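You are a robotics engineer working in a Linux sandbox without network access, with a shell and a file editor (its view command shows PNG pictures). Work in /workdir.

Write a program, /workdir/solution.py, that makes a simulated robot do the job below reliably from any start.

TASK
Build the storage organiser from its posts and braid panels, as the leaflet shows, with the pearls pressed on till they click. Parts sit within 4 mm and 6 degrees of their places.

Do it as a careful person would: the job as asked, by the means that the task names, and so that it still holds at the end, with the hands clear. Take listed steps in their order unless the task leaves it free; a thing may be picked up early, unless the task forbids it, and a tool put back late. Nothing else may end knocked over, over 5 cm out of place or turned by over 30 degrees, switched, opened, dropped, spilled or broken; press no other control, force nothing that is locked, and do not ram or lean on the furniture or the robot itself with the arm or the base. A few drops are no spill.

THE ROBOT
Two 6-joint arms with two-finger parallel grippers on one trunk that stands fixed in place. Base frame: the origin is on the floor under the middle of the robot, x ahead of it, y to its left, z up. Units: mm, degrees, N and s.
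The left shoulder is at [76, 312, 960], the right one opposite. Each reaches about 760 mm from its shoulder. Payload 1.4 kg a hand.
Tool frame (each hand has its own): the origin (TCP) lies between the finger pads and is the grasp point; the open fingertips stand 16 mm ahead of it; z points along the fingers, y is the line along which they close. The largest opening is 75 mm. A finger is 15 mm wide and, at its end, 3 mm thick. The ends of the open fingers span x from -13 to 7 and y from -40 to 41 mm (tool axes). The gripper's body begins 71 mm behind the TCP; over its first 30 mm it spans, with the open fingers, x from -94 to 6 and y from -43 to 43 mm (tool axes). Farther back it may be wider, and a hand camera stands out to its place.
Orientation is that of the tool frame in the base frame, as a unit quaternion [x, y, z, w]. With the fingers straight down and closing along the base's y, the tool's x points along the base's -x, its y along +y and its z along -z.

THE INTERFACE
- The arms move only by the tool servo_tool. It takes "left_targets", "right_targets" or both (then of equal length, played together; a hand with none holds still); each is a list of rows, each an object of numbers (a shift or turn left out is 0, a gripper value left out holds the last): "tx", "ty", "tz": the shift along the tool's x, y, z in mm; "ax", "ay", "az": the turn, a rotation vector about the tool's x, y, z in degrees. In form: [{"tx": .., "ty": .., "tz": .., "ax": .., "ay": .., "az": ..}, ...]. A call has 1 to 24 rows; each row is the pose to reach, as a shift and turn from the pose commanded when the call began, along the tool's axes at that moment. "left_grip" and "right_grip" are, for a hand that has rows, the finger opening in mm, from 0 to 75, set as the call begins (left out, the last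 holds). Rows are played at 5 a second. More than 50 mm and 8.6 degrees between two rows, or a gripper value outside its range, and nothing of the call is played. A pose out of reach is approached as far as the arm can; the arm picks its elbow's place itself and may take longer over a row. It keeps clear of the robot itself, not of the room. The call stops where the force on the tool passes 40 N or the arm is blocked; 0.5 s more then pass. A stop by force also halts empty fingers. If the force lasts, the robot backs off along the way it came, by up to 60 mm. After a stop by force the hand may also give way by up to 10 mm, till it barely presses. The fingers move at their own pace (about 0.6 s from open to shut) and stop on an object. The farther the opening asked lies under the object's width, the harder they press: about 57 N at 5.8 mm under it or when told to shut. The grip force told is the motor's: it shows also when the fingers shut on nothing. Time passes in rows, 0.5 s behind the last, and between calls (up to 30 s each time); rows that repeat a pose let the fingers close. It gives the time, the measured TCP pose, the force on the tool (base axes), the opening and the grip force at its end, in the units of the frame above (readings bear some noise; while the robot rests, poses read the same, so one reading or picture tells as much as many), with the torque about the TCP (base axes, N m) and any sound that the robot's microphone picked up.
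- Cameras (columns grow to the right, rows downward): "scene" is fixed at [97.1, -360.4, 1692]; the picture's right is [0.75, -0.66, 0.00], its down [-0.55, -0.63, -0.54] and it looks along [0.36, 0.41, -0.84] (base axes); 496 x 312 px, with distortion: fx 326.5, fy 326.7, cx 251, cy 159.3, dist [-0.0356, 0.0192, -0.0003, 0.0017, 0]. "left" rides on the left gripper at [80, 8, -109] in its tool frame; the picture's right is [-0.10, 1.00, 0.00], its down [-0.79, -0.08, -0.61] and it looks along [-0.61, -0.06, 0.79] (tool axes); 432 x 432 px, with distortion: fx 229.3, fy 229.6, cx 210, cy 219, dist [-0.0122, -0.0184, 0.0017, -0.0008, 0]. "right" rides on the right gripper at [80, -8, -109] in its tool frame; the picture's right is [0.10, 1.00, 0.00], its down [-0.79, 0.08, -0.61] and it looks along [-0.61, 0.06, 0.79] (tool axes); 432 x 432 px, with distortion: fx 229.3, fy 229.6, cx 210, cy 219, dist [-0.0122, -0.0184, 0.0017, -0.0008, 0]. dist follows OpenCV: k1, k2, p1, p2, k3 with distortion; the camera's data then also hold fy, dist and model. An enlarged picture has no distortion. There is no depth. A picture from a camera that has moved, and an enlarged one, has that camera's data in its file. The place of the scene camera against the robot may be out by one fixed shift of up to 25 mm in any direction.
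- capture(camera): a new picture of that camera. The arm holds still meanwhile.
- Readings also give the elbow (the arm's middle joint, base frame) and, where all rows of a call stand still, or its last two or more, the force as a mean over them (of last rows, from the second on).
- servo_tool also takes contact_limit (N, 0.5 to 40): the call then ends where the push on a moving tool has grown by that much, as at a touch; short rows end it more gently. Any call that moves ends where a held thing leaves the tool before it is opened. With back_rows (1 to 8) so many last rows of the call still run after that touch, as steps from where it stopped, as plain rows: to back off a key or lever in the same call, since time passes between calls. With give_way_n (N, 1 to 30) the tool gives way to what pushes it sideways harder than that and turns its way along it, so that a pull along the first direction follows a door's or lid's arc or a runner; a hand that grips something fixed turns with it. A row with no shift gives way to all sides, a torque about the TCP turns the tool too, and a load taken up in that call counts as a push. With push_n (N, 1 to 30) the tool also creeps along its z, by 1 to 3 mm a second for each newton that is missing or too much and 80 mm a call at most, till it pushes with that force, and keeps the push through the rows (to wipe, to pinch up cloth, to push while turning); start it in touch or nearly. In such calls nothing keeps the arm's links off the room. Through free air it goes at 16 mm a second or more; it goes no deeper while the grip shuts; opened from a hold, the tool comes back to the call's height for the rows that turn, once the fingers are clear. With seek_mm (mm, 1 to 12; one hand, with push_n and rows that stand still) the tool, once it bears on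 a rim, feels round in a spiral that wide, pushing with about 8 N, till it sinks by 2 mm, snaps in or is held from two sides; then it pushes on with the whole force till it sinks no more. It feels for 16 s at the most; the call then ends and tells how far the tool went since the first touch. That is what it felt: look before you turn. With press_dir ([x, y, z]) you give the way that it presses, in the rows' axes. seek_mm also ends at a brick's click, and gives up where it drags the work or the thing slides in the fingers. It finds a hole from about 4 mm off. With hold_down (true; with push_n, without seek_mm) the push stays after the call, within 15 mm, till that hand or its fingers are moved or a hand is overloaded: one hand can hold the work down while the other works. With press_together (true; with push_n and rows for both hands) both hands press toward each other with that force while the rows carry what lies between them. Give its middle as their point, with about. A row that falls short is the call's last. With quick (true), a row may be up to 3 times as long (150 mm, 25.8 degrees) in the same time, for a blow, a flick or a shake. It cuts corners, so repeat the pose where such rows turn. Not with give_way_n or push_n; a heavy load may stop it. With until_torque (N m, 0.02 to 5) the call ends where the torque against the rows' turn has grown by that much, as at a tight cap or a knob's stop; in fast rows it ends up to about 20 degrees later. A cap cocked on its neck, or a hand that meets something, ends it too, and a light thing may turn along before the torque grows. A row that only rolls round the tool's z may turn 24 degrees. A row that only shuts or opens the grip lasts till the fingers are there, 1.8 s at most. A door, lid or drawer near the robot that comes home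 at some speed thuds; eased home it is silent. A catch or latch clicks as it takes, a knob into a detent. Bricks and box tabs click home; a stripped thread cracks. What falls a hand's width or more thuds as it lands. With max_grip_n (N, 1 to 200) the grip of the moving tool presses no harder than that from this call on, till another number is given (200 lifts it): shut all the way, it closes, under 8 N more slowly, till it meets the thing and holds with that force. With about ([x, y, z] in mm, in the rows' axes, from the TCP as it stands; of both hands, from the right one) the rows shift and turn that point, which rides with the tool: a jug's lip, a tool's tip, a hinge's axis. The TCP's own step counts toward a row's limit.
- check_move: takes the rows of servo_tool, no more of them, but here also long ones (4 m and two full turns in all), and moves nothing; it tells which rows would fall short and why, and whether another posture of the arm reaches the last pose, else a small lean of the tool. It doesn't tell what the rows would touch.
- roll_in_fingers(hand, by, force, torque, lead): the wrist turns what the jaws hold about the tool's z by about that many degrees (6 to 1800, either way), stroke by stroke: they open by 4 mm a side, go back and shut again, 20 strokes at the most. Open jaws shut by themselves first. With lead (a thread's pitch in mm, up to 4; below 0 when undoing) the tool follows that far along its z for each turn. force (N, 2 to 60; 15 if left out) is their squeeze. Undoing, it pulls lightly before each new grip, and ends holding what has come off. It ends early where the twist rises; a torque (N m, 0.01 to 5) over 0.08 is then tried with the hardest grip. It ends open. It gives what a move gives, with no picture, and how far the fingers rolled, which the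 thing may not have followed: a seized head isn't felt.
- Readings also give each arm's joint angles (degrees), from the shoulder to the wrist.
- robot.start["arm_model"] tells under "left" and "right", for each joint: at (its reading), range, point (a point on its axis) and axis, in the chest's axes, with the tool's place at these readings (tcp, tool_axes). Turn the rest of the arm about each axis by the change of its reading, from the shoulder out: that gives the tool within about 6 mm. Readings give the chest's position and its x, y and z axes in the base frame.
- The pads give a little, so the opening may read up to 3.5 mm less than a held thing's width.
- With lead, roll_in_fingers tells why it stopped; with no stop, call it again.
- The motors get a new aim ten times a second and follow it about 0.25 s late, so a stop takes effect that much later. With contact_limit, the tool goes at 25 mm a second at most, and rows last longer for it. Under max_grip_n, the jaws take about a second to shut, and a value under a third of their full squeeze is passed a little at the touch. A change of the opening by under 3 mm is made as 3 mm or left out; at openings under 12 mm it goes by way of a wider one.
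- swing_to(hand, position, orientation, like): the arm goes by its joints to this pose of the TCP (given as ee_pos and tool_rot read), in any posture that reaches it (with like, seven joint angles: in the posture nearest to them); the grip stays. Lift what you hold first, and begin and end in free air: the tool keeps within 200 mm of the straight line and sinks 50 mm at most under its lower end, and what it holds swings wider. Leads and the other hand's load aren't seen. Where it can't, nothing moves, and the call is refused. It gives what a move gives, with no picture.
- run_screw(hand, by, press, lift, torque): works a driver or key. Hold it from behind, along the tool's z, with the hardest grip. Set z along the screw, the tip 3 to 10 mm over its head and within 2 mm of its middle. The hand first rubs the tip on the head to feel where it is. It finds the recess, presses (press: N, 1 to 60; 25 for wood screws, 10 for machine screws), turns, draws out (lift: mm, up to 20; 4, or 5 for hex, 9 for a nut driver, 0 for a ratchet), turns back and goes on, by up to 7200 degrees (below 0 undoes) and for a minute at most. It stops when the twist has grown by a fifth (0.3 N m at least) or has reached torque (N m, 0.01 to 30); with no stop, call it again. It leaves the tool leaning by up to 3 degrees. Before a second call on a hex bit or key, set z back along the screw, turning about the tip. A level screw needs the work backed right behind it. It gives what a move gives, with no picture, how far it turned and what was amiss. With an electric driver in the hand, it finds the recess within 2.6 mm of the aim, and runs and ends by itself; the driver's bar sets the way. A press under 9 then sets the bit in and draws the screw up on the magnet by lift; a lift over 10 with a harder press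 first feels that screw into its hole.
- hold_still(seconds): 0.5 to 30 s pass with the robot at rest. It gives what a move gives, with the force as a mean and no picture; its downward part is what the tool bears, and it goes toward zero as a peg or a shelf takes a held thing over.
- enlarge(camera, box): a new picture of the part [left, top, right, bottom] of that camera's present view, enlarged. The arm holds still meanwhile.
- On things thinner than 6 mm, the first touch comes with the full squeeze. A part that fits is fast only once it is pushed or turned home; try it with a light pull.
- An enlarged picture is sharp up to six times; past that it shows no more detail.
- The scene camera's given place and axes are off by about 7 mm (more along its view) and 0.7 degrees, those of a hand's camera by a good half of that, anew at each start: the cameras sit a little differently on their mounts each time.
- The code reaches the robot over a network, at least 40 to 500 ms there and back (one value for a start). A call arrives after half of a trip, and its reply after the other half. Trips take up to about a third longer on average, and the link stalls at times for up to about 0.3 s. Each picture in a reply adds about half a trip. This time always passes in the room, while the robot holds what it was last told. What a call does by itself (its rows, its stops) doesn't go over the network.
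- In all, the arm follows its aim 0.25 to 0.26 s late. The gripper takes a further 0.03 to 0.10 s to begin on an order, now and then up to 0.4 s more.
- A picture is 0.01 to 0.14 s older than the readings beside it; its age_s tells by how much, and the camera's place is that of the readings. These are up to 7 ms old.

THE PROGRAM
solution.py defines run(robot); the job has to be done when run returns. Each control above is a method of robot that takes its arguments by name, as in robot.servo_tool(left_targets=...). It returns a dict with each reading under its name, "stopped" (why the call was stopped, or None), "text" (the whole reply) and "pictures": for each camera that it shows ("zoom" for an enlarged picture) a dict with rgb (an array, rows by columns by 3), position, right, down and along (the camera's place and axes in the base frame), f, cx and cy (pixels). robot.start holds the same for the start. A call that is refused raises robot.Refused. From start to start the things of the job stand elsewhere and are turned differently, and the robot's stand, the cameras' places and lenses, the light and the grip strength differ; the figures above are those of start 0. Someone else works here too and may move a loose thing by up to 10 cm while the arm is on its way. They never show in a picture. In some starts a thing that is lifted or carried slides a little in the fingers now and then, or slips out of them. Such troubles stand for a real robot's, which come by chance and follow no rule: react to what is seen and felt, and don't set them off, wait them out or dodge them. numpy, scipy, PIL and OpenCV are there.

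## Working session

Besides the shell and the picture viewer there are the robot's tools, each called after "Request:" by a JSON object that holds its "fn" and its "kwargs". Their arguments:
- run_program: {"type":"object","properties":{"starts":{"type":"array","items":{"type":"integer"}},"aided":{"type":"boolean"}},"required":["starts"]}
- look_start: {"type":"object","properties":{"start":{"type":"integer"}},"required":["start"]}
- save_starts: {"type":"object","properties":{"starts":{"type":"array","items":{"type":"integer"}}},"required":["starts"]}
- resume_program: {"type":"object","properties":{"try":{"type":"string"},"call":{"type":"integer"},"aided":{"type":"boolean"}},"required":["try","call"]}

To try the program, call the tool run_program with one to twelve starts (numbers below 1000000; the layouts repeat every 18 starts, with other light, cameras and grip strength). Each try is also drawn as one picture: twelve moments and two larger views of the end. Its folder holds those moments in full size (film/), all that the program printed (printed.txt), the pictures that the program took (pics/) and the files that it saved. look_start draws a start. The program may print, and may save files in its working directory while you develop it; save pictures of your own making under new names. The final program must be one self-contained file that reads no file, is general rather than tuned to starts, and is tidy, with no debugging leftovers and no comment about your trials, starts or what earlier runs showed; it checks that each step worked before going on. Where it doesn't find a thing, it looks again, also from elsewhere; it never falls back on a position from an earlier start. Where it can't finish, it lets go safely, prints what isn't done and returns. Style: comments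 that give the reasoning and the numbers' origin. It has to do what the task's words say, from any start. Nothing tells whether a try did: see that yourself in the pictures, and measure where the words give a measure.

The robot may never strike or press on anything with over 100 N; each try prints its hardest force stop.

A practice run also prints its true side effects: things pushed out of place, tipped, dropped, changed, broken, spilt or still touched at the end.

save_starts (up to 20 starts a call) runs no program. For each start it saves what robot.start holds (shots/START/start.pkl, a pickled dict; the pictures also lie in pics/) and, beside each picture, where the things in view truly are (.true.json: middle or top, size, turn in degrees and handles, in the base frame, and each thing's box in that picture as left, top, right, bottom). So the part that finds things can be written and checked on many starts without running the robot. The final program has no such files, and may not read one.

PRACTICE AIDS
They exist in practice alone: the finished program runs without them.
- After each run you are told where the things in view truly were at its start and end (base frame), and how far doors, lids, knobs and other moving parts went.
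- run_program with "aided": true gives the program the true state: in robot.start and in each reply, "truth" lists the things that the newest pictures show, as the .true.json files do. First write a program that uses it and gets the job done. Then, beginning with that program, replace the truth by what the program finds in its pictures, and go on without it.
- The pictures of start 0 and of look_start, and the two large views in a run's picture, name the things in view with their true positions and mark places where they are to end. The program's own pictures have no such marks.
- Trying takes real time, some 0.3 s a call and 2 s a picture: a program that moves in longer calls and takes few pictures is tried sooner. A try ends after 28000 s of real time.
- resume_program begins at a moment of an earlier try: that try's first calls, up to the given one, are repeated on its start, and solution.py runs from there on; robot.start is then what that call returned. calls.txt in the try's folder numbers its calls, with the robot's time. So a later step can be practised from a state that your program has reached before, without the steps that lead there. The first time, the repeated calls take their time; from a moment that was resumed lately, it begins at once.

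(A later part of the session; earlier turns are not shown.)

```bash
cd /workdir && sed -n 470,940p src/h_job.py
```

```text
            self.trace("seated", None, [], error)
            if np.abs(error[:3]).max() > 3.5 or np.abs(error[3:]).max() > 8:
                raise Trouble("the %s does not sit in its place" % part.kind)
        self.release(arm)
        part.pose, place.part = self.base.pose @ frame, part
        arm.line(backed(arm.pose, APPROACH), 12)

    # ---- panels

    def post_near(self, point):
        return min((place.part for place in self.steps[0] if place.part),
                   key=lambda post: np.linalg.norm(post.pose[:3, 3] - point))

    def mouth(self, place):
        """Where a panel's foot meets the grooves of its two posts, which have some play."""
        frame, ends = self.base.pose @ place.frame, []
        for sign in (-1, 1):
            post = self.post_near(apply(frame, (0, sign * PITCH / 2, 0))).pose
            inward = min(np.r_[post[:3, :2].T, -post[:3, :2].T], key=lambda axis: sign * axis @ frame[:3, 1])
            ends.append(apply(post, POST_HEIGHT * EZ) + (CORE + 1) * inward)
        along = ends[1] - ends[0]
        return flat(*np.mean(ends, 0), np.degrees(np.arctan2(-along[0], along[1])))

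    def panel_goals(self, places):
        def goals(grasp):
            for place, yaw in itertools.product(places, (0, 180)):
                tool = self.base.pose @ place.frame @ flat(0, 0, 0, yaw) @ inv(grasp.held)
                yield (place, yaw), [shifted(tool, height * EZ) for height in (0, 40, POST_HEIGHT + 22)], 40 * places.index(place)
        return goals

    def insert_panel(self, arm, place, yaw):
        """The grooves catch a panel from about 1.5 mm off, so it is set over them to 0.6 mm."""
        ends = np.array([(0, -PANEL_HALF, 0), (0, PANEL_HALF, 0)])

        def tool(height):
            return shifted(self.mouth(place), height * EZ) @ flat(0, 0, 0, yaw) @ inv(arm.grasp)

        def heights():
            return apply(inv(self.mouth(place)) @ arm.pose @ arm.grasp, ends)[:, 2]

        def look(reach, height=8, size=150):
            self.inspect(arm, apply(self.mouth(place), height * EZ), size, reach, watched=True)

        # It is first looked at well over the posts, in case it has slid down in the fingers.
        self.go(arm, raised(arm, tool(22), 13))
        self.watch(arm, self.mouth(place)[:3, 3], 100)
        look(9, 30, 190)
        if min(arm.room(tool(height)) for height in (8, -POST_HEIGHT)) < -1.5:
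            raise Trouble("as it sits in the fingers, the %s does not reach its place" % place.kind)
        for attempt in range(6):
            arm.poise(tool(0), apply(arm.grasp, ends), 6, 1)
            look(3)
            if np.abs(arm.misses(tool(0), apply(arm.grasp, ends))[:, :2]).max() > 0.6:
                arm.poise(tool(0), apply(arm.grasp, ends), 6, 0.6)
            miss = arm.misses(tool(0), apply(arm.grasp, ends))  #D
            arm.play([arm.command + arm.dip(self.mouth(place)[:3, 3], heights().min() + 3.5)] * 3)
            h1 = heights()  #D
            if heights().max() < -0.5:
                arm.line(tool(-8), 2, rest=1)
                h2 = heights()  #D
                look(3)
                self.trace("panel", None, [], miss[:, :2].ravel(), h1, h2, heights())
                if heights().max() < -4:
                    break
            self.trace("panel failed", None, [], miss[:, :2].ravel(), h1)
            arm.line(shifted(arm.pose, (14 - heights().min()) * EZ), 5)
        else:
            raise Trouble("the %s does not go into its grooves" % place.kind)
        arm.line(tool(-POST_HEIGHT - 1.5), 7, rest=2)
        self.trace("panel home", None, [], heights(), arm.force)
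        if heights().max() > 3 - POST_HEIGHT:
            look(9, -25, 190)
            arm.line(tool(-POST_HEIGHT - 3), 7, rest=2)
        if heights().max() > 8 - POST_HEIGHT:
            raise Trouble("the %s sticks in its grooves" % place.kind)
        self.fitted(arm, place, yaw)

    def passing_goals(self, giver, shape, places):
        """A flat part that is not held by its top, or is out of its place's reach, is passed to the other hand."""
        taker, obstacles, takings = self.other(giver), Obstacles(self.bodies()), []
        for (*hold, cost), tilt in itertools.product(face_holds(np.eye(4), shape, (0, 2)), range(-31, 54, 14)):
            taking = Grasp(*hold, tilt, 0, 0, cost)
            taking.opening = 36
            taking.cost += choose_goal(taker, taking, self.panel_goals(places), obstacles)
            if taking.cost < np.inf:
                takings.append(taking)
        takings.sort(key=lambda taking: taking.cost)

        def goals(grasp):
            found = ((meeting(giver, grasp, taker, taking, obstacles), taking) for taking in takings)
            for tool, taking in itertools.islice((pair for pair in found if pair[0] is not None), 1 + len(giver.failed_at)):
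                yield (tool, taking), [tool], taking.cost
        return goals

    def hand_over(self, giver, tool, taking):
        taker, part = self.other(giver), giver.held
        self.go(giver, tool)
        tool = giver.pose @ giver.grasp @ taking.tool
        self.go(taker, backed(tool, 80), taking.opening, make_way=False)
        taker.line(backed(tool, 45), 12, rest=2)  #D
        part.pose = giver.pose @ giver.grasp  #D
        self.trace("offer", [a.look(tool[:3, 3], 200) for a in (giver, taker)], [part], six_of(inv(backed(tool, 45)) @ taker.pose))
        taker.line(tool, 12, rest=2)
        reached = taker.pose
        self.trace("meet", [a.look(tool[:3, 3], 200) for a in (giver, taker)], [part], six_of(inv(tool) @ taker.pose))
        taker.fingers(0, max_grip_n=200)
        self.trace("passed", None, [], giver.width, taker.width, six_of(inv(reached) @ taker.pose))
        if abs(taker.width - 5) > 3.5:
            taker.fingers(taking.opening)
            taker.line(backed(tool, 80), 15)
            raise Trouble("the %s hand did not get the %s" % (taker.name, part.kind))
        taker.held, taker.grasp = self.release(giver, 14), pose((inv(reached) @ tool)[:3, 3] * (1, 0, 1)) @ taking.held
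        self.carrying = taker, taking, self.insert_panel
        giver.line(backed(giver.pose, 80), 15)

    # ---- pearls

    def pearl_goals(self, places):
        def goals(grasp):
            # A steep hand would have to press with its soft wrist.
            if -grasp.held[2, 2] > np.cos(np.radians(38)):
                for place, yaw in itertools.product(places, range(0, 360, 30)):
                    tool = self.base.pose @ place.frame @ flat(0, 0, 0, yaw) @ inv(grasp.held)
                    lever = tool[:2, :3] @ WRIST
                    yield (place, yaw), [tool, shifted(tool, 30 * EZ)], np.hypot(*lever) / 10 + 3 * places.index(place)
        return goals

    def press_pearl(self, arm, place, yaw):
        """The socket finds the stud from about 2.5 mm off, and clicks on under 10 to 20 N."""
        post = self.post_near(apply(self.base.pose, place.frame[:3, 3]))

        def seat(height):
            return apply(post.pose, (POST_HEIGHT + height) * EZ)

        def tool(height):
            return flat(*seat(height), yaw_of(self.base.pose) + yaw) @ inv(arm.grasp)

        def height():
            return apply(inv(post.pose) @ arm.pose, arm.grasp[:3, 3])[2] - POST_HEIGHT

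        self.go(arm, tool(25))
        self.inspect(arm, seat(10), 200, 8)
        arm.heard = ""
        for attempt in range(6):
            if attempt == 1:
                self.watch(arm, seat(10), 30)
                self.inspect(arm, seat(15), 160, 8, watched=True)
            arm.poise(tool(STUD_HEIGHT), [arm.grasp[:3, 3]], 5, 1.5)
            self.inspect(arm, seat(10), 90, 2.5, watched=attempt > 0)
            if np.abs(arm.misses(tool(STUD_HEIGHT), [arm.grasp[:3, 3]])[0, :2]).max() > 0.9:
                arm.poise(tool(STUD_HEIGHT), [arm.grasp[:3, 3]], 5, 0.9)
            self.trace("pearl over", None, [], arm.misses(tool(STUD_HEIGHT), [arm.grasp[:3, 3]])[0], height())
            arm.play([arm.command + arm.dip(seat(0), height() - 4.5)] * 3)
            arm.line(tool(0), 2, rest=1)
            self.trace("pearl down", None, [], height(), arm.force)
            for force in (9, 15, 21, 28, 36) if height() < 4 else ():
                # The wrist is led by a little less, as its friction helps it hold.
                arm.play([arm.joints_at(tool(0)) + arm.bias(seat(0), -force * EZ) * (1, 1, 1, 0.8, 0.8, 0.8)] * 4)
                self.trace("press", None, [], force, height(), arm.force, arm.heard)
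                if "snap" in arm.heard:
                    arm.play([arm.joints_at(tool(0))] * 3)
                    return self.fitted(arm, place, yaw)
            arm.line(tool(22), 5)
        raise Trouble("the pearl does not click on")

    # ---- setting parts aside

    def free_spots(self, arm, part):
        """A few places on the board with room round them, at a handy distance from the shoulder, and their costs."""
        spots = apply(self.board.pose, grid(135, 15, second_reach=405))
        room = Obstacles(self.bodies(part, self.board) + self.way()).distances(spots + 5 * EZ)
        cost = (np.abs(np.hypot(*(spots[:, :2] - arm.shoulder[:2]).T) - 380) / 10
                + np.maximum(75 - room, 0) / 2 + np.maximum(320 - spots[:, 0], 0) / 4)
        cost[room < 27] = np.inf
        chosen = []
        while len(chosen) < 7 and cost.min() < np.inf:
            chosen.append((spots[cost.argmin()], cost.min()))
            cost[np.linalg.norm(spots - chosen[-1][0], axis=1) < 55] = np.inf
        return chosen

    def standing_goals(self, arm, part):
        """A pearl rights itself from a lean of 30 degrees; up to 14 are used."""
        spots = self.free_spots(arm, part)

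        def goals(grasp):
            closing = grasp.held[1, :3]
            for lean in (0, 7, -7, 14, -14):
                frame = pose(COLLAR_RADIUS * np.sin(np.radians(abs(lean))) * EZ, turn(lean * closing))
                if abs(closing[2]) < 0.2 and (frame @ inv(grasp.held))[2, 2] < -0.55:
                    for (spot, cost), yaw in itertools.product(spots, range(0, 360, 30)):
                        rest = flat(*spot, yaw)
                        tool = rest @ frame @ inv(grasp.held)
                        yield (rest @ frame, rest), [tool, backed(tool, 35)], cost + abs(lean)
        return goals

    def handy_goals(self, arm, part):
        """The part rests as it did, but nearer. If it lies, then so that a hand that leans back can take it."""
        obstacles, middle, rests = Obstacles(self.bodies(part)), apply(part.home, part.shape.centre), []
        things = Obstacles(self.bodies(part, self.board) + self.way())
        start = shifted(part.home, (np.abs(part.home[2, :3]) @ part.shape.half) * EZ - middle)
        for (spot, cost), yaw in itertools.product(self.free_spots(arm, part), range(0, 360, 20)):
            rest = flat(*spot, yaw) @ start
            body = apply(rest, part.shape.skin())
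            if things.distances(body).min() < 10 or (np.abs(apply(inv(self.board.pose), body))[:, :2] > BOARD.half[:2]).any():
                continue
            if lean_of(rest) > 30:
                tool = pose(apply(rest, 0.65 * part.shape.height * EZ),
                            tool_axes(np.degrees(np.arctan2(rest[1, 2], rest[0, 2])), -35))
                tools = [backed(tool, distance) for distance in (6, APPROACH)]
                cost += reach_cost(arm, tools) + gap_cost(obstacles.hand_gap(arm, tools, 40))
            if cost < np.inf:
                rests.append((rest, cost))

        def goals(grasp):
            for rest, cost in rests:
                tool = rest @ inv(grasp.held)
                yield (rest, rest), [tool, backed(tool, 35)], cost
        return goals

    def set_down(self, arm, goal, rest):
        tool = goal @ inv(arm.grasp)
        self.go(arm, shifted(tool, 20 * EZ))
        arm.line(shifted(tool, -1.5 * EZ), 4, rest=2)
        self.trace("set", None, [], six_of(inv(tool) @ arm.pose), arm.force)
        arm.relax()
        part = self.release(arm, 24)
        part.pose = shifted(rest, (part.pose[:3, 3] - goal[:3, 3]) * (1, 1, 0))
        self.loose.append(part)
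        arm.line(backed(arm.pose, APPROACH), 10)

    def abandon(self, arm):
        """Lowers the held part onto a free spot, however it hangs, and lets go; it will have to be sought anew."""
        spot = min(self.free_spots(arm, arm.held), key=lambda entry: entry[1], default=[arm.held.home[:3, 3]])[0]
        outward = spot - arm.shoulder
        tool = pose(spot, tool_axes(np.degrees(np.arctan2(outward[1], outward[0])), 18))
        lowest = apply(tool, np.r_[hand_points(arm.width), apply(arm.grasp, arm.held.shape.skin())])[:, 2].min()
        rest = shifted(tool, (BOARD_Z + 1 - lowest) * EZ) @ arm.grasp
        self.set_down(arm, rest, rest)
        self.loose.pop()
        self.doubt = spot

    # ---- bringing the base within reach

    def work_pose(self):
        """The pose nearest to WORK_SPOT that the base can slide to, staying on the board and off the fixtures."""
        fixtures = Obstacles([body for body in self.fixtures if body is not self.board])
        rim = grid(BASE.half[0], 10, second_reach=BASE.half[1])

        def free(shift):
            end = apply(self.base.pose, rim) + shift
            # The corner posts, on which the pearls are pressed, stay over the board.
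            return ((np.abs(apply(inv(self.board.pose), end)[:, :2]) < BOARD.half[:2] + 6).all()
                    and all(fixtures.distances(end - share * shift - 8 * EZ).min() > 10 for share in (0, 0.25, 0.5, 0.75)))

        def cost(shift):
            return np.linalg.norm((self.base.pose[:2, 3] + shift[:2] - WORK_SPOT) * (1, 0.7)) + 0.2 * abs(shift[1])

        shift = next(filter(free, sorted(grid(200, 5, second_reach=35), key=cost)), np.zeros(3))
        return shifted(self.base.pose, shift) if cost(np.zeros(3)) > cost(shift) + 35 else None

    def way(self):
        """The room that the base still has to pass through."""
        if self.slide_to is None:
            return []
        shift = self.slide_to[:3, 3] - self.base.pose[:3, 3]
        return [Body(BASE, shifted(self.base.pose, share * shift)) for share in (0, 0.5, 1)]

    def slide_base(self, post):
        """Takes hold of a post that stands in the base, and draws the base along by it."""
        shift = self.slide_to[:3, 3] - self.base.pose[:3, 3]

        def goals(grasp):
            yield (), [shifted(grasp.tool, shift)], 10 * grasp.skew
        plans = [(arm, plan(arm, post, goals, Obstacles(self.bodies(post)))) for arm in self.arms]
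        arm, grasp = min(plans, key=lambda entry: entry[1].cost + 10 * (entry[0] is self.right) if entry[1] else np.inf)
        if grasp:
            self.aim = arm, grasp.tool
            self.go(arm, short_of(grasp.tool), grasp.opening)
            self.inspect(arm, post.pose[:3, 3], 220, 8)
            arm.line(post.pose @ inv(grasp.held), 10, rest=2)
            arm.fingers(0, max_grip_n=200)
            self.drag(arm, post.pose[:3, 3], shifted(self.base.pose, shift))
            arm.fingers(grasp.opening)
            arm.line(backed(arm.pose, APPROACH), 12)
            self.slide_to, self.aim = None, (arm, arm.pose)
            self.inspect(arm, post.pose[:3, 3], 260, 20)
        self.slide_to = None

    # ---- what to do next

    def ways(self, arm, part, places):
        """What can be done with a part, the most direct first: the goals, the last step and a cost."""
        places = [place for place in places if place.kind == part.kind]
        if part.shape in FLAT:
            yield self.panel_goals(places), self.insert_panel, 0
            yield self.passing_goals(arm, part.shape, places), self.hand_over, 90
            return
        if part.shape is not PEARL:
            yield self.post_goals(places), self.insert_post, 0
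        elif places and lean_of(part.home) < 30:
            yield self.pearl_goals(places), self.press_pearl, 0
        else:
            yield self.standing_goals(arm, part), self.set_down, 0
        # Other parts go first, as that may make room, but a lying post needs the base still bare.
        yield self.handy_goals(arm, part), self.set_down, 60 * (part.shape is PEARL or lean_of(part.home) < 30)

    def move_for(self, part, places):
        """The most direct way on for a part that is not too chancy, as cost, arm, grasp and last step."""
        arms = sorted(self.arms, key=lambda arm: np.linalg.norm(part.pose[:3, 3] - arm.shoulder))
        arms = [arm for arm in arms if np.linalg.norm(part.pose[:2, 3] - arm.shoulder[:2]) < 740]
        best, part.home = (np.inf,), part.pose
        for options in zip(*(self.ways(arm, part, places) for arm in arms)):
            for arm, (goals, finish, extra) in zip(arms, options):
                grasp = plan(arm, part, goals, Obstacles(self.bodies(part)))
                if grasp and grasp.cost + extra < best[0]:
                    best = (grasp.cost + extra, arm, grasp, finish)
                if best[0] < (15 if part.shape in FLAT else 85) + 20 * part.moves:
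                    return best
            if part.shape in FLAT and best[0] < 110:
                break
        return best

    def advance(self, parts, places):
        """Takes one of the parts to one of the places, or else a step on its way there."""
        def urgency(part):
            distance = min(np.linalg.norm(part.pose[:3, 3] - arm.shoulder) for arm in self.arms)
            # A fallen panel may be in the way. The panels' first place is the farthest, and gets the handiest.
            # Other parts that lie or stand far off need a steep hand, for which there is more room early on.
            if part.shape in FLAT:
                return distance - 1000 * is_fallen(part)
            return -distance - 300 * (is_upright(part) == (part.shape is PEARL))

        best = (np.inf,)
        for part in sorted(parts, key=urgency):
            move = self.move_for(part, places)
            if move[0] < best[0]:
                best = (*move, part)
            if best[0] < (np.inf if is_fallen(part) else 15 if part.shape in FLAT else 62):
                break
        if best[0] == np.inf or best[-1].moves > 7:
            raise Stuck("no grasp takes the %s on" % parts[0].kind)
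        cost, arm, grasp, finish, part = best
        self.trace("PLAN", None, [], part.kind, apply(part.pose, part.shape.centre).round(), int(lean_of(part.pose)), arm.name, finish.__name__, "cost %d tilt %d skew %d" % (cost, lean_of(grasp.tool @ pose(rot=turn((180, 0, 0)))), grasp.skew), getattr(grasp.goal[0], "frame", grasp.goal[0])[:2, 3].round(), grasp.width)
        part.moves += 1
        self.carrying = arm, grasp, finish
        self.take(arm, part, grasp)

    def open_places(self):
        """The empty places of the first step that is not complete."""
        return next(filter(None, ([place for place in step if not place.part] for step in self.steps)), [])

    def step(self):
        places = self.open_places()
        if any(arm.held for arm in self.arms):
            arm, grasp, finish = self.carrying
            self.aim = arm, grasp.goal_tool
            finish(arm, *grasp.goal)
        elif self.missing():
            self.search_table()
        elif self.slide_to is not None:
            anchor = min(self.steps[0], key=lambda place: np.hypot(*place.frame[:2, 3]) + place.frame[0, 3] / 9)
            way = Obstacles(self.way())
            blocking = [part for part in self.loose if part.shape not in FLAT
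                        and way.distances(apply(part.pose, part.shape.skin())).min() < 14]
            if not anchor.part:
                parts = [part for part in self.loose if part.kind == anchor.kind]
                self.advance([part for part in parts if part in blocking]
                             or [part for part in parts if is_upright(part)] or parts, [anchor])
            elif blocking:
                self.advance(blocking, places)
            else:
                self.slide_base(anchor.part)
        else:
            self.advance([part for part in self.loose if any(part.kind == place.kind for place in places)], places)

    def rethink(self):
        """Chooses anew where the part in hand goes: the base may have moved, or that way have failed."""
        arm, grasp, _ = self.carrying
        grasp.held, best = arm.grasp, np.inf
        for goals, finish, extra in self.ways(arm, arm.held, self.open_places()):
            cost = extra + choose_goal(arm, grasp, goals, Obstacles(self.bodies()), best - extra)
            if cost < best:
                best, self.carrying = cost, (arm, grasp, finish)
        self.trace("rethink", None, [], best, self.carrying[2].__name__)
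        if best == np.inf:
            self.abandon(arm)
            raise Trouble("the part has to be taken anew")

    def recover(self):
        """After a mishap the place is looked over anew. A part that is still in the fingers is tried again."""
        reply = self.robot.hold_still(seconds=1)
        for arm in self.arms:
            arm.note(reply)
        for arm in self.arms:
            if arm.held and arm.width < 2:
                self.trace("LOST", None, [], arm.held.kind, arm.pose[:3, 3])
                arm.held, self.aim, self.doubt = None, None, arm.pose[:3, 3]
        if self.aim:
            arm, tool = self.aim
            arm.failed_at.append(tool)
            self.aim, self.doubt = None, tool[:3, 3]
        if self.doubt is not None:
            spot, self.doubt = self.doubt, None
            self.look_round(spot)
        if any(arm.held for arm in self.arms):
            self.rethink()

    def review(self):
        """Looks at the finished organiser from both sides; returns the parts that it cannot confirm."""
        pictures, middle = [], apply(self.base.pose, 40 * EZ)
        for arm in self.arms:
            for eye in ((-170, 90, 230), (40, 260, 210)):
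                self.go(arm, aimed(arm, middle + np.array(eye) * (1, arm.side, 1), middle), 75)
                pictures.append(arm.look(middle, 300))
            self.park(arm)
        self.find_base(pictures)
        doubtful = []
        for place in self.places:
            part, before = place.part, place.part.pose
            fit = Fit(pictures, self.bodies(part)).tie(part, [1, 1, 2, 1, 1, 2]).solve((3, 2, 1.2))
            self.trace("review", None, [], part.kind, "%.2f %d" % fit.support[part], part.pose[:3, 3] - apply(self.base.pose, place.frame[:3, 3]))
            if fit.support[part][0] < 0.35 or np.linalg.norm(part.pose[:3, 3] - before[:3, 3]) > 4:
                doubtful.append(part.kind)
        self.trace("review", pictures, self.built())
        return doubtful

    def build(self):
        troubled = False
        while True:
            try:
                if troubled:
                    self.recover()
                troubled = False
                if not self.board:
                    self.survey()
                elif self.open_places():
                    self.step()
                else:
                    return self.review()
            except (Trouble, self.robot.Refused) as trouble:
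                self.setbacks, troubled = self.setbacks + 1, True
                self.trace("TROUBLE", None, [], trouble)
                if self.setbacks > MOST_SETBACKS:
                    raise Stuck(str(trouble))

    def withdraw(self):
        """Puts back what a hand still holds, and takes both hands out of the way."""
        for arm in self.arms:
            try:
                if arm.held:
                    self.abandon(arm)
                self.park(arm)
            except (Trouble, self.robot.Refused) as trouble:
                print("the %s hand could not withdraw: %s" % (arm.name, trouble))


def run(robot):
    job, doubtful = Job(robot), []
    try:
        doubtful = job.build()
    except Stuck as reason:
        print("stopped:", reason)
    if job.board:
        job.withdraw()
    undone = [place.kind for place in job.places if not place.part]
    print("not in place: " + ", ".join(undone) if undone else "all parts are fitted")
    if doubtful:
        print("the last look could not confirm: " + ", ".join(doubtful))
```

```bash
cd /workdir && cat src/e_arm.py src/f_plan.py
```

```text
# ---------------------------------------------------------------- moving
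# The joints stick and slip, in jumps of up to half a degree, so small corrections do not work.
# A pose is reached well only by a run-up that turns every joint the same way each time.

RUN_UP = np.array([0.7, -1.5, -1.2, 2.5, 2.5, 2.5])      # degrees; raises the hand by about 20 mm
RUN_UP_LAG = np.array([-0.07, 0.25, 0.13, -0.68, -0.36, -0.5])    # command minus reading after it
FRICTION = np.array([0.08, 0.3, 0.2, 0.55, 0.42, 0.5])   # degrees that a turning joint trails by
STIFFNESS = np.array([430.0, 430, 300, 10, 10, 10])      # N m per radian, from pressing on the table
WRIST_ONLY = np.array([0, 0, 0, 1, 1, 1])


class Trouble(Exception):
    """A step did not work; the job looks round again and goes on from what it finds."""


class Arm:
    """One arm with its hand and camera. Poses that come in and go out are true poses."""

    def __init__(self, robot, calibration, side):
        self.robot, self.calibration, self.side = robot, calibration, side
        self.name = "left" if side > 0 else "right"
        self.lens = [robot.start["pictures"][self.name][key] for key in ("f", "cx", "cy")]
        self.shoulder = JOINT_POINTS[0] + 300 * side * EY
        self.lag, self.heard = RUN_UP_LAG.copy(), ""
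        self.held = self.grasp = None        # the part in the fingers, and its pose in the tool's frame
        self.failed_at = []                  # poses of the tool at which steps have failed
        self.note(robot.start)
        self.command, self.in_step = self.joints, False
        self.home = pose((300, 400 * side, 1000), tool_axes(0, 0))     # before its shoulder, out of the way

    def note(self, reply):
        self.reply = reply
        rot = Rotation.from_quat(reply[self.name + "_tool_rot"]).as_matrix()
        self.joints = joints_for(self.side, pose(reply[self.name + "_ee_pos"], rot))
        self.width = reply[self.name + "_width"]
        self.force = np.array(reply[self.name + "_ft_force"])
        self.heard += str(reply.get("heard") or "")

    @property
    def pose(self):
        return self.pose_at(self.joints)

    def pose_at(self, joints):
        return self.calibration.errors[self.side].true(joints)

    def joints_at(self, tool):
        return self.calibration.errors[self.side].joints(tool)

    def joint_room(self, joints):
        """Degrees left to the nearest limit; so count a nearly straight elbow, a locked wrist and the trunk."""
        room = np.minimum(joints - RANGE[:, 0], RANGE[:, 1] - joints)
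        room[3] = min(room[3], WRIST_STOP - abs(joints[3] + self.calibration.errors[self.side].values[3]))
        room = min(room.min(), 3 * room.min(), (joints[2] - 26) / 2, room[4] - 8)
        return min(room, trunk_gap(joints) / 2) if room > -4 else room

    def room(self, tool):
        return self.joint_room(self.joints_at(tool))

    def outline(self, tool, points):
        """Points that ride with the tool, and the wrist's motor, in the room."""
        return np.r_[apply(tool, points), motor_points(self.side, tool)]

    def row(self, start, end):
        return six_of(inv(chain(self.side, start)[0]) @ chain(self.side, end)[0])

    def cut(self, start, end):
        """A move of the joints in steps as short as the servo asks for."""
        for count in itertools.count(1):
            leg = np.linspace(start, end, count + 1)
            if all(np.linalg.norm(row[:3]) < 44 and np.linalg.norm(row[3:]) < 7.5 for row in map(self.row, leg, leg[1:])):
                return list(leg[1:])

    def play(self, commands, grip=None, **options):
        """Plays joint commands as rows of the servo."""
        path = [joints for start, end in zip([self.command, *commands], commands) for joints in self.cut(start, end)]
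        if grip is not None:
            options[self.name + "_grip"] = float(grip)
        while path:
            # Far from a call's start, a small turn would show as a large step between two rows.
            rows = list(itertools.takewhile(lambda row: np.linalg.norm(row[3:]) < 80,
                                            (self.row(self.command, joints) for joints in path[:24])))
            targets = [dict(zip(("tx", "ty", "tz", "ax", "ay", "az"), row.tolist())) for row in rows]
            self.note(self.robot.servo_tool(**{self.name + "_targets": targets}, **options))
            self.command, path = path[len(rows) - 1], path[len(rows):]
            if self.reply["stopped"] or "out of reach" in self.reply["text"]:
                self.command, self.in_step = self.joints, False
                raise Trouble("the %s arm did not get there: %s" % (self.name, self.reply["stopped"] or "out of reach"))

    def swing(self, joints):
        """A move in free air. Unlike rows it is absolute, so the command is known again after it."""
        read = chain(self.side, joints)[0]
        self.note(self.robot.swing_to(hand=self.name, position=read[:3, 3].tolist(),
                                      orientation=Rotation.from_matrix(read[:3, :3]).as_quat().tolist()))
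        self.command, self.in_step = joints, not self.reply["stopped"]

    def follow(self, path, rest=0, **options):
        """Goes through joint readings; each command leads by the joint's friction."""
        if min(map(self.joint_room, path)) < min(-4, self.joint_room(self.joints) - 1):
            raise Trouble("the way is out of the %s arm's reach" % self.name)
        steps = np.diff([self.joints, *path], axis=0)
        commands = [joints + FRICTION * np.clip(step / 0.1, -1, 1) for joints, step in zip(path, steps)]
        self.play(commands + commands[-1:] * rest, **options)

    def straight(self, start, end, step):
        change = turn_of(end[:3, :3] @ start[:3, :3].T)
        count = int(max(np.linalg.norm(end[:3, 3] - start[:3, 3]) / step, np.linalg.norm(change) / 5)) + 1
        return [self.joints_at(pose(start[:3, 3] + t * (end[:3, 3] - start[:3, 3]), turn(t * change) @ start[:3, :3]))
                for t in np.linspace(0, 1, count + 1)[1:]]

    def line(self, tool, step=15.0, **options):
        self.follow(self.straight(self.pose, tool, step), **options)

    def confirm(self, tool):
        """The wrist is so soft that it gives way to an obstacle long before the robot stops."""
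        if np.linalg.norm(self.pose[:3, 3] - tool[:3, 3]) > 13:
            raise Trouble("something holds the %s hand back" % self.name)

    def fingers(self, opening, **options):
        self.play([self.command] * 5, grip=opening, **options)

    def relax(self):
        """Takes the strain off the wrist, so that the hand stays put when it lets go."""
        self.play([np.where(WRIST_ONLY, self.joints, self.command)] * 2)

    def slopes(self, point):
        """How a point of the room that rides with the tool moves, in mm per degree of each joint."""
        tool, axes, points = chain(self.side, self.joints)
        back = self.pose @ inv(tool)
        return np.radians(np.cross(axes @ back[:3, :3].T, point - apply(back, points))).T

    def bias(self, point, force):
        """What to add to the joints' commands for the tool to push with force (N) at a point."""
        return np.degrees(np.degrees(self.slopes(point)).T @ force / 1000 / STIFFNESS)

    def dip(self, point, depth):
        """The turn of the shoulder that lowers a point. While it alone turns, nothing else slips."""
        return np.eye(6)[1] * depth / -self.slopes(point)[2, 1]

    def misses(self, contact, points):
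        """How far points of the tool would land from their places at contact after a dip."""
        now, goal = apply(self.pose, points), apply(contact, points)
        landing = self.joints + self.dip(now[0], now[0, 2] - goal[0, 2])
        return apply(self.pose_at(landing), points) - goal

    def poise(self, contact, points, gap, within):
        """Stops gap over contact, such that a dip takes the points there within so many mm."""
        for tried in range(7):
            goal = self.joints_at(contact) - self.dip(apply(contact, points[0]), gap)
            self.play([goal + self.lag + RUN_UP * share for share in (1, 1, 1, 0.67, 0.33, 0, 0)])
            self.lag = 0.5 * self.lag + 0.5 * np.clip(self.command - self.joints, -1.5, 1.5)
            miss = np.abs(self.misses(contact, points)[:, :2]).max()
            if miss < within * (1 + 0.15 * tried):
                break
        return miss

    def look(self, point=None, size=None, frame=None):
        """A picture; with point and size (mm), or a frame (pixels), an enlarged one of that spot."""
        if point is not None:
            focal, *centre = self.lens
            x, y, z = apply(inv(self.pose @ self.calibration.mount[self.side]), point)
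            half = int(np.clip(focal * size / 2 / z * (1 + (x * x + y * y) / z ** 2 / 2), 36, 215))
            u, v = np.clip(centre + focal * np.array([x, y]) / z, half, 431 - half)
            frame = [int(u) - half, int(v) - half, int(u) + half, int(v) + half]
        if frame:
            raw = self.robot.enlarge(camera=self.name, box=frame)["pictures"]["zoom"]
        else:
            raw = self.robot.capture(camera=self.name)["pictures"][self.name]
        picture = Picture(raw)
        picture.side, picture.hand = self.side, Body(hand_shape(self.width), np.eye(4))
        return self.calibration.place(picture)


# ---------------------------------------------------------------- planning

APPROACH = 42.0      # the hand stops this high over a grasp and looks
SLACK = 6.0          # a plan that is not cheaper by this much is not worth looking for


class Obstacles:
    """The bounding boxes of some bodies, over the table."""

    def __init__(self, bodies):
        self.frames = np.array([inv(b.pose @ pose(b.shape.centre)) for b in bodies])
        self.halves = np.array([b.shape.half for b in bodies])

    def distances(self, points):
        local = points @ self.frames[:, :3, :3].transpose(0, 2, 1) + self.frames[:, None, :3, 3]
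        out = np.abs(local) - self.halves[:, None]
        return (np.linalg.norm(np.maximum(out, 0), axis=2) + np.minimum(out.max(2), 0)).min(0)

    def clearance(self, points):
        return min(self.distances(points).min(), points[:, 2].min() - TABLE_Z)

    def hand_gap(self, arm, tools, opening):
        """The least gap round a hand at these poses; its fingertips may come 5 mm nearer the table."""
        points = hand_points(opening)
        return min(self.clearance(arm.outline(tool, points + 5 * tool[2, :3] * (points[:, 2:] > 0))) for tool in tools)


def backed(tool, distance):
    return tool @ pose((0, 0, -distance))


def short_of(tool):
    """Where a hand stops to look on its way to a grasp."""
    return backed(tool, APPROACH / max(0.6, -tool[2, 2]))


def raised(arm, tool, height):
    """The pose that much higher, drawn toward the shoulder where the arm would not reach it."""
    inward, best = unit((arm.shoulder - tool[:3, 3]) * (1, 1, 0)), (-np.inf, None)
    for pull in np.linspace(0, 1.5 * height, 16):
        higher = shifted(tool, height * EZ + pull * inward)
        best = max(best, (arm.room(higher), higher), key=lambda entry: entry[0])
        if best[0] > 0:
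            break
    return best[1]


def route(arm, goal, obstacles, points):
    """Up, across by the joints and down again, as low as leaves room; returns the three legs."""
    start, best = arm.pose, (-np.inf, None)

    def clearance(path):
        return min([obstacles.clearance(arm.outline(arm.pose_at(joints), points)) - 500 * (arm.joint_room(joints) < -4)
                    for joints in path], default=99)

    def round_trunk(joints):
        gap = trunk_gap(joints)
        return joints if gap > 0 else arm.joints_at(shifted(arm.pose_at(joints), -gap * EX))

    ends = [[arm.straight(tool, raised(arm, tool, h), 20) if h else [] for h in (0, 30, 60, 100, 150)]
            for tool in (start, goal)]
    # A leg is blamed only for coming closer to things than its end has to be.
    needed = [min(clearance([arm.joints_at(tool)]) - 2, 15) for tool in (start, goal)]
    spare = [[clearance(leg) - need for leg in legs] for legs, need in zip(ends, needed)]
    for i, j in sorted(itertools.product(range(5), repeat=2), key=sum):
        up, down = [arm.joints] + ends[0][i], [arm.joints_at(goal)] + ends[1][j]
        shift = np.linalg.norm(arm.pose_at(up[-1])[:3, 3] - arm.pose_at(down[-1])[:3, 3])
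        count = int(max(shift / 30, np.abs(down[-1] - up[-1]).max() / 5)) + 3
        across = [up[-1] + (down[-1] - up[-1]) * (1 - np.cos(t)) / 2 for t in np.linspace(0, np.pi, count)]
        margin = min(spare[0][i], spare[1][j])
        if margin > best[0]:
            across[:-1] = map(round_trunk, across[:-1])
            margin = min(margin, clearance(across) - min(25, 4 + shift / 8))
        if margin > best[0]:
            best = (margin, (up[1:], across[1:], down[-2::-1]))
        if margin >= 0:
            break
    return best[1]


def is_upright(part):
    return lean_of(part.pose) < 30


def is_fallen(part):
    return part.shape in FLAT and not part.stand


class Grasp:
    """A way to take a part: the tool's pose, and the part's pose in the tool's frame once it is held.

    hold is a pose at the point to take: the hand comes from its z and closes along its y. Where the
    ground is near, sink tells how far the fingertips pass that point. A part turns to suit the
    fingers, so where the reach is short they may come in askew.
    """

    def __init__(self, frame, hold, width, sink, tilt, skew, side, cost):
        if sink:
            hold = hold @ pose((12 * np.cos(np.radians(tilt)) + 8 * np.sin(np.radians(abs(tilt))) - sink) * EZ)
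        self.tool, square_on = (backed(hold @ pose(rot=axes), 4 * bool(sink))
                                for axes in (tool_axes(skew, tilt, side), tool_axes(0, tilt)))
        self.held, self.width, self.cost = inv(square_on) @ frame, width, cost
        self.skew = abs(skew) + 2 * abs(side)
        self.opening = self.goal = self.goal_tool = None


def face_holds(frame, shape, quarters):
    """Holds of a flat part by its faces, from the edges that lie so many quarter turns from its top."""
    for quarter, yaw, y, depth in itertools.product(quarters, (90, -90), (0, -12, 12, -22, 22), (14, 7)):
        edge = frame @ pose(shape.centre, turn((90 * quarter, 0, 0)))
        # A panel is the same upside down.
        yield (edge @ pose(-shape.centre) if shape is PANEL and quarter == 2 else frame,
               edge @ flat(0, y, shape.half[2 - quarter % 2] - depth, yaw), 6, 0, abs(y) / 4 + 14 - depth)


def edge_holds(frame, shape):
    """Holds from a face: a panel by its top and foot, the divider by the bar over its slot."""
    z, width, aside = (PANEL_HEIGHT / 2, PANEL_HEIGHT, 22) if shape is PANEL else (DIVIDER_HEIGHT - 5, 10, 8)
    for face, yaw, y, sink in itertools.product((90, -90), (90, -90), (0, -aside, aside), (9, PANEL_THICK)):
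        yield frame, frame @ pose((0, y, z), turn((0, face, 0))) @ flat(0, 0, 0, yaw), width, sink, 19 - sink


def grasps(part):
    """The ways to take a part, the plainest first."""
    frame, upright = part.pose, is_upright(part)
    along = np.degrees(np.arctan2(frame[1, 2], frame[0, 2]))

    def from_above(z, yaw, width, cost):
        # Under a lying part's axis, 8 mm leave the fingertips 3 mm over the ground.
        return frame, flat(*apply(frame, z * EZ), yaw), width, 0 if upright else 8, cost

    tilts, skews, sides = range(-10 if upright else -35, 56 if upright else 46, 5), (0,), (0,)
    if part.shape in FLAT:
        holds = list(face_holds(frame, part.shape, (0,) if part.stand else range(4)))
        holds += [] if part.stand else edge_holds(frame, part.shape)
        tilts, skews, sides = range(-31, 54, 7), (0, 8, 16, 24), (0, 7, -7)
    elif part.shape is PEARL and upright:
        holds = [from_above(21, yaw, 23, 0) for yaw in range(0, 360, 20)]
    elif part.shape is PEARL:
        holds = [from_above(16, along + k, 23, 0) for k in (0, 180)] + [from_above(15, along + k, 30, 12) for k in (90, -90)]
        skews = (0, 15)
    elif upright:
        holds = [from_above(z, yaw_of(frame) + k, 22, (z - 46) / 2) for k in (0, 90, 180, 270) for z in (46, 55)]
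        skews = (0, 12, 24)
    else:
        holds = [from_above(z, along + k, 22, 0) for k in (0, 180) for z in (50, 33)]
        skews = (0, 12, 24, 34)
    ways = [(*hold, tilt, skew, side, cost + 1.5 * abs(skew) + 4 * abs(side) + abs(tilt - 18) / 3)
            for (*hold, cost), tilt in itertools.product(holds, tilts) if (hold[1][2, :3] @ tool_axes(0, tilt))[2] < -0.35
            for skew, side in itertools.product({sign * skew for skew in skews for sign in (1, -1)}, sides)]
    for way in sorted(ways, key=lambda way: way[-1]):
        grasp = Grasp(*way)
        # Between two edges there is little room to come in askew, and the divider's slot none for a finger's back.
        if not (part.shape in FLAT and way[3] and (grasp.skew > 8 or part.shape is DIVIDER and way[4] < -10)):
            yield grasp


def reach_cost(arm, tools, least=0.5):
    """Points for nearing the arm's limits, and for each time that a step has failed at the first pose."""
    room = np.inf
    for tool in tools:
        room = min(room, arm.room(tool))
        if room < least:
            return np.inf
    failures = sum(np.abs(six_of(inv(failed) @ tools[0])).max() < 16 for failed in arm.failed_at)
    return 2 * max(0, 9 - room) + 5 * max(0, least + 3 - room) + 35 * failures


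def gap_cost(gap):
    return np.inf if gap < -3 else 4 * max(0, 8 - gap) + 8 * max(0, 1 - gap)


def choose_goal(arm, grasp, goals, obstacles, limit=np.inf):
    """Gives a grasp its cheapest goal under a limit; returns the cost, which is infinite if there is none.

    goals(grasp) yields, for each way of putting the part down: what the step needs to know, the
    tool's poses on the way, and a cost. Costs are points for whatever makes a move less sure.
    """
    best = np.inf
    for goal, tools, cost in goals(grasp):
        if cost < limit:
            # Seen from close by, a place may turn out to lie some millimetres farther off.
            cost += reach_cost(arm, tools, least=2.5)
        if cost < limit:
            cost += gap_cost(obstacles.hand_gap(arm, tools, grasp.width + 12))
        if cost < limit:
            best = limit = cost
            grasp.goal, grasp.goal_tool = goal, tools[0]
    return best


def plan(arm, part, goals, obstacles):
    """The cheapest grasp that takes part to one of the goals, or None."""
    best, best_cost = None, np.inf
    for grasp in grasps(part):
        if grasp.cost >= best_cost - SLACK:
            break
        approach = [grasp.tool, backed(grasp.tool, 20), short_of(grasp.tool)]
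        grasp.cost += reach_cost(arm, [grasp.tool, approach[2], shifted(grasp.tool, 20 * EZ)])
        if grasp.cost >= best_cost - SLACK:
            continue
        for spare in (22, 14):
            opening = min(75, grasp.width + spare + grasp.skew / 2)
            extra = gap_cost(obstacles.hand_gap(arm, approach, opening)) + (22 - spare)
            if spare == 22 or extra < least:
                least, grasp.opening = extra, opening
            if least < 8:
                break
        grasp.cost += least
        if grasp.cost < best_cost:
            grasp.cost += choose_goal(arm, grasp, goals, obstacles, best_cost - grasp.cost)
        if grasp.cost < best_cost:
            best, best_cost = grasp, grasp.cost
    return best


@functools.lru_cache(2)
def offers(arm):
    """Poses before the trunk at which a hand, pointing toward the other, may offer a part; the roomiest first."""
    tools = [pose((x, y, z), tool_axes(-arm.side * azimuth, tilt) @ turn((0, 0, roll)))
             for x, y, z, azimuth, tilt, roll in itertools.product(
                 (360, 430), (-50, 0, 50), (970, 1030), range(20, 141, 20), range(15, 91, 15), range(0, 360, 20))]
    rooms = np.array([arm.room(tool) for tool in tools])
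    return [tools[k] for k in np.argsort(-rooms) if rooms[k] > 8]


def meeting(giver, grasp, taker, taking, obstacles):
    """A pose of the giver at which the taker can get its grasp (given in the part's frame), or None."""
    relative = grasp.held @ taking.tool
    own, other = hand_points(min(75, grasp.width + 14)), hand_points(taking.opening)
    # The hands' points lie about 12 mm apart, so at 16 mm the fingers are surely clear.
    for leaving, coming in ((0, 0), (0, 20), (0, 45), (20, 0), (45, 0)):
        if cdist(own - leaving * EZ, apply(backed(relative, coming), other)).min() < 16:
            return None
    for tool in offers(giver):
        tools = [tool @ backed(relative, distance) for distance in (0, 80)]
        if (tools[0][1, 2] * giver.side > 0.2 and all(taker.room(t) > 8 for t in tools) and giver.room(backed(tool, 80)) > 3
                and arms_gap(giver.joints_at(tool), taker.joints_at(tools[0]), giver.side) > 48
                and min(obstacles.hand_gap(taker, tools, 75), obstacles.hand_gap(giver, [tool], 75)) > 25):
            return tool
    return None
```

```bash
cd /workdir && cat exp/common.py exp/main.py exp/drop.py exp/d1.py; cat tmp/f1.py; cat tmp/lib.py; cat build.py
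```

```text
import pickle, os, time
np.set_printoptions(precision=1,suppress=True,linewidth=200)
LOG=open('log.txt','w'); COUNT=[0,0]
def P(*a): print(*[round(float(x),2) if isinstance(x,(float,np.floating)) else x for x in a],file=LOG,flush=True)
def dbg(pic,bodies,name,others=()):
    scale=1.25
    im=cv2.resize((255*(pic.rgb[...,::-1]/255.)**.7).astype(np.uint8),None,fx=scale,fy=scale,interpolation=cv2.INTER_CUBIC)
    cols=[(0,255,0),(0,0,255),(255,0,255),(255,255,0),(255,0,0)]
    for i,b in enumerate(bodies):
        for u,v in pic.project(apply(b.pose,pic.visible_edges(b,list(bodies)+list(others))[:,:3])):
            cv2.circle(im,(int(round((u+.5)*scale-.5)),int(round((v+.5)*scale-.5))),1,cols[i%5],-1)
    cv2.imwrite(name+'.jpg',im[::-1,::-1])
def _trace(self,what,pic,bodies,*a):
    P('  ',COUNT[0],what,*a)
    for i,p in enumerate(pic or []): dbg(p,bodies,'d%04d%s'%(COUNT[0],'abcdefghij'[i]),[q.hand for q in pic])
Job.trace=_trace
class Counted:
    def __init__(s,r): s.r=r; s.start=r.start; s.Refused=r.Refused
    def __getattr__(s,n):
        f=getattr(s.r,n)
        def g(**k):
            COUNT[0]+=1; r=f(**k)
            odd=[l[:200] for l in r['text'].split('\n') if l and not l.startswith(('t:','left_','right_','chest','stops so far','left joints allow','right joints allow'))]
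            if odd and n not in ('capture','enlarge'): P('  !',COUNT[0],n,odd)
            return r
        return g
def save(job,extra=None):
    G={id(v):k for k,v in globals().items() if isinstance(v,(Shape,type)) and getattr(v,'__module__','')==Job.__module__}
    class Pk(pickle.Pickler):
        def persistent_id(s,o): return 'robot' if o is job.robot else G.get(id(o))
    if extra:
        with open('find%d.pkl'%COUNT[0],'wb') as f: return Pk(f).dump((job,*extra))
    with open('state%d.pkl'%COUNT[0],'wb') as f: Pk(f).dump(job)
    P('== saved',COUNT[0],round(time.process_time()),round(time.time()-T0))
def restore(robot,path):
    class Up(pickle.Unpickler):
        def persistent_load(s,k): return robot if k=='robot' else globals()[k]
    COUNT[0]=int(path.split('state')[1][:-4])
    job=Up(open('/workdir/runs/'+path,'rb')).load()
    for a in job.arms: a.home=pose((300, 400 * a.side, 1000), tool_axes(0, 0))
    for b in job.bodies(): b.__dict__.setdefault('stand',None); b.__dict__.setdefault('home',b.pose)
    for a in job.arms: a.__dict__.setdefault('failed_at',[])
    job.aim=job.doubt=None
    for p in job.loose:
        if p.shape in (PANEL,DIVIDER) and not p.stand:
            p.stand=min([b for b in job.fixtures if b.shape is STAND],key=lambda b:np.linalg.norm(b.pose[:3,3]-p.pose[:3,3])); p.stand.pose=flat(*p.pose[:3,3],yaw_of(p.pose))
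    return job
_find=Job.find
def _saving(self,pictures,area,*a):
    if self.missing() and len(pictures)<20: save(self,(pictures,area))
    return _find(self,pictures,area,*a)
Job.find=_saving
cv2.setNumThreads(1)
T0=time.time()
RESUME=None
LIMIT=950; MOST_SETBACKS=6
def run(robot):
    job=restore(Counted(robot),RESUME) if RESUME else Job(Counted(robot))
    step=Job.step
    def logged(self):
        if not any(a.held for a in self.arms):
            save(self)
            if COUNT[0]>LIMIT: raise Stuck('limit')
        step(self)
    Job.step=logged
    try: job.build(); save(job); print('done; setbacks',job.setbacks,COUNT[0],round(time.process_time()))
    except Stuck as e: print('STUCK',e,COUNT[0],job.setbacks,len(job.built())); P('STUCK',e)
    if COUNT[0]<=LIMIT: job.withdraw()
    import resource
    P('END',[pl.kind for pl in job.places if not pl.part],resource.getrusage(0).ru_maxrss>>10,'MB')
# development only: drop flat parts on purpose, to practise the recovery
import random
def test_drop(self,arm,spot,lean):
    frame=flat(spot[0],spot[1],spot[2],random.choice([0,0,90,45,-45])+random.uniform(-15,15))
    tools=[frame@flat(0,0,0,y)@pose(rot=turn((0,lean,0)))@inv(arm.grasp) for y in (0,180,90,270)]
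    tool=next((t for t in tools if arm.room(t)>3),None)
    if tool is None: tool=arm.pose
    self.go(arm,tool); P('   DROP',COUNT[0],arm.held.kind,(arm.pose@arm.grasp)[:3,3],lean)
    arm.fingers(40); arm.fingers(0)
    raise Trouble('dropped on purpose')
def run(robot):
    job=Job(Counted(robot)); job.survey(); job.slide_to=None
    random.seed(int(job.base.pose[0,3]*100))
    shift=np.r_[WORK_SPOT+(30,0)-job.base.pose[:2,3],0]
    for p in job.places: p.frame=shifted(p.frame,job.base.pose[:3,:3].T@shift)
    job.loose=[p for p in job.loose]; 
    order=[job.steps[1],job.steps[3],job.steps[2]]; state=dict(n=0)
    job.open_places=lambda: order[min(state['n']//2,2)] if COUNT[0]<300 else []
    def fake(self,arm,place,yaw):
        if state['n']%2:
            tool=pose((380,0,900),tool_axes(-30*arm.side,18)); self.go(arm,tool)
            try:
                self.watch(arm,apply(arm.pose@arm.grasp,30*EZ),10); pics=[a.look(apply(arm.pose@arm.grasp,30*EZ),200) for a in (arm,self.other(arm))]
                arm.held.pose=arm.pose@arm.grasp; b=arm.held.pose; self.trace('held',pics,[arm.held])
            except Trouble as e: P('nowatch')
        state['n']+=1
        b=self.base.pose[:3,3]; spot=random.choice([(b[0]-130,b[1]-100),(b[0]-140,b[1]),(b[0]-130,b[1]-200),(b[0]-30,b[1]-125),(b[0]-70,b[1]-40)])
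        test_drop(self,arm,(*spot,870),random.choice([-1,1])*random.uniform(12,35))
    Job.insert_panel=fake; Job.review=lambda s:None
    Job.__getstate__=lambda s:{k:v for k,v in s.__dict__.items() if k!='open_places'}|dict(carrying=None)
    _built=Job.built; _f=Job.find
    global detect
    _d=detect; detect=lambda *a:_d(*a[:-1],False)
    try: job.build()
    except Stuck as e: P('STUCK',e); print('STUCK',e)
    job.withdraw()
# replay a saved look-round: f1.py RUN/findN.pkl ... ; then plan for what is found
from lib import *
import sys,time
cv2.setNumThreads(1)
for a in sys.argv[1:]:
    if a.startswith('-'): continue
    job,pictures,area=restore(a); t=time.time(); n=len(job.loose); DEBUG2.clear()
    print(a,job.missing(),end=' '); job.find(pictures,area); new=job.loose[n:]
    print('%.0fs'%(time.time()-t),len(DEBUG2),'spots')
    for d in DEBUG2:
        if d[4] and '-v' in sys.argv: print('    ',d[0],d[1],d[2].round(),[x[0] for x in d[4]])
    for p in new:
        c=apply(p.pose,p.shape.centre); print('  ',p.kind,c.round(1),'x',p.pose[:3,0],'y',p.pose[:3,1],'low %.1f'%Obstacles(job.bodies(p)).clearance(apply(p.pose,p.shape.skin())),'share %.2f'%max(x[0] for d in DEBUG2 if d[3] is p for x in d[4]))
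        if '-p' in sys.argv:
            t=time.time(); m=job.move_for(p,job.open_places())
            print('    plan %.0fs'%(time.time()-t),m[0], *([m[1].name,m[3].__name__,'w',m[2].width,'z',m[2].tool[:3,2],'skew',m[2].skew] if len(m)>1 else []))
            if len(m)>1 and m[3].__name__=='hand_over':
                tool,tk=m[2].goal; rel=tool@m[2].held@tk.tool; print('     offer',tool[:3,3],tool[:3,2],m[1].joints_at(tool),'taker',rel[:3,2],job.other(m[1]).joints_at(rel),tk.cost,tk.tool[:3,3])
    if '-d' in sys.argv:
        cv2.imwrite('tmp/f_%s.jpg'%a.replace('/','_')[9:-4],np.hstack([draw(p,new,0.9,others=job.bodies()) for p in pictures[1::2]]))
import sys,glob,re
out=''.join(open(f).read() for f in sorted(glob.glob('/workdir/src/[a-y]_*.py')))
if len(sys.argv)==1:
    out='\n'.join(l for l in out.split('\n') if not l.endswith('#D') and not l.strip().startswith('self.trace('))
    out=re.sub(r'\n{4,}','\n\n\n',out).rstrip()+'\n'
    assert 'trace' not in out and 'DEBUG' not in out
for f in sys.argv[1:]: out+='\n\n'+open(f).read()
open('/workdir/solution.py','w').write(out); compile(out,'s','exec'); print(len(out.splitlines()),'lines')cat: tmp/lib.py: No such file or directory
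```

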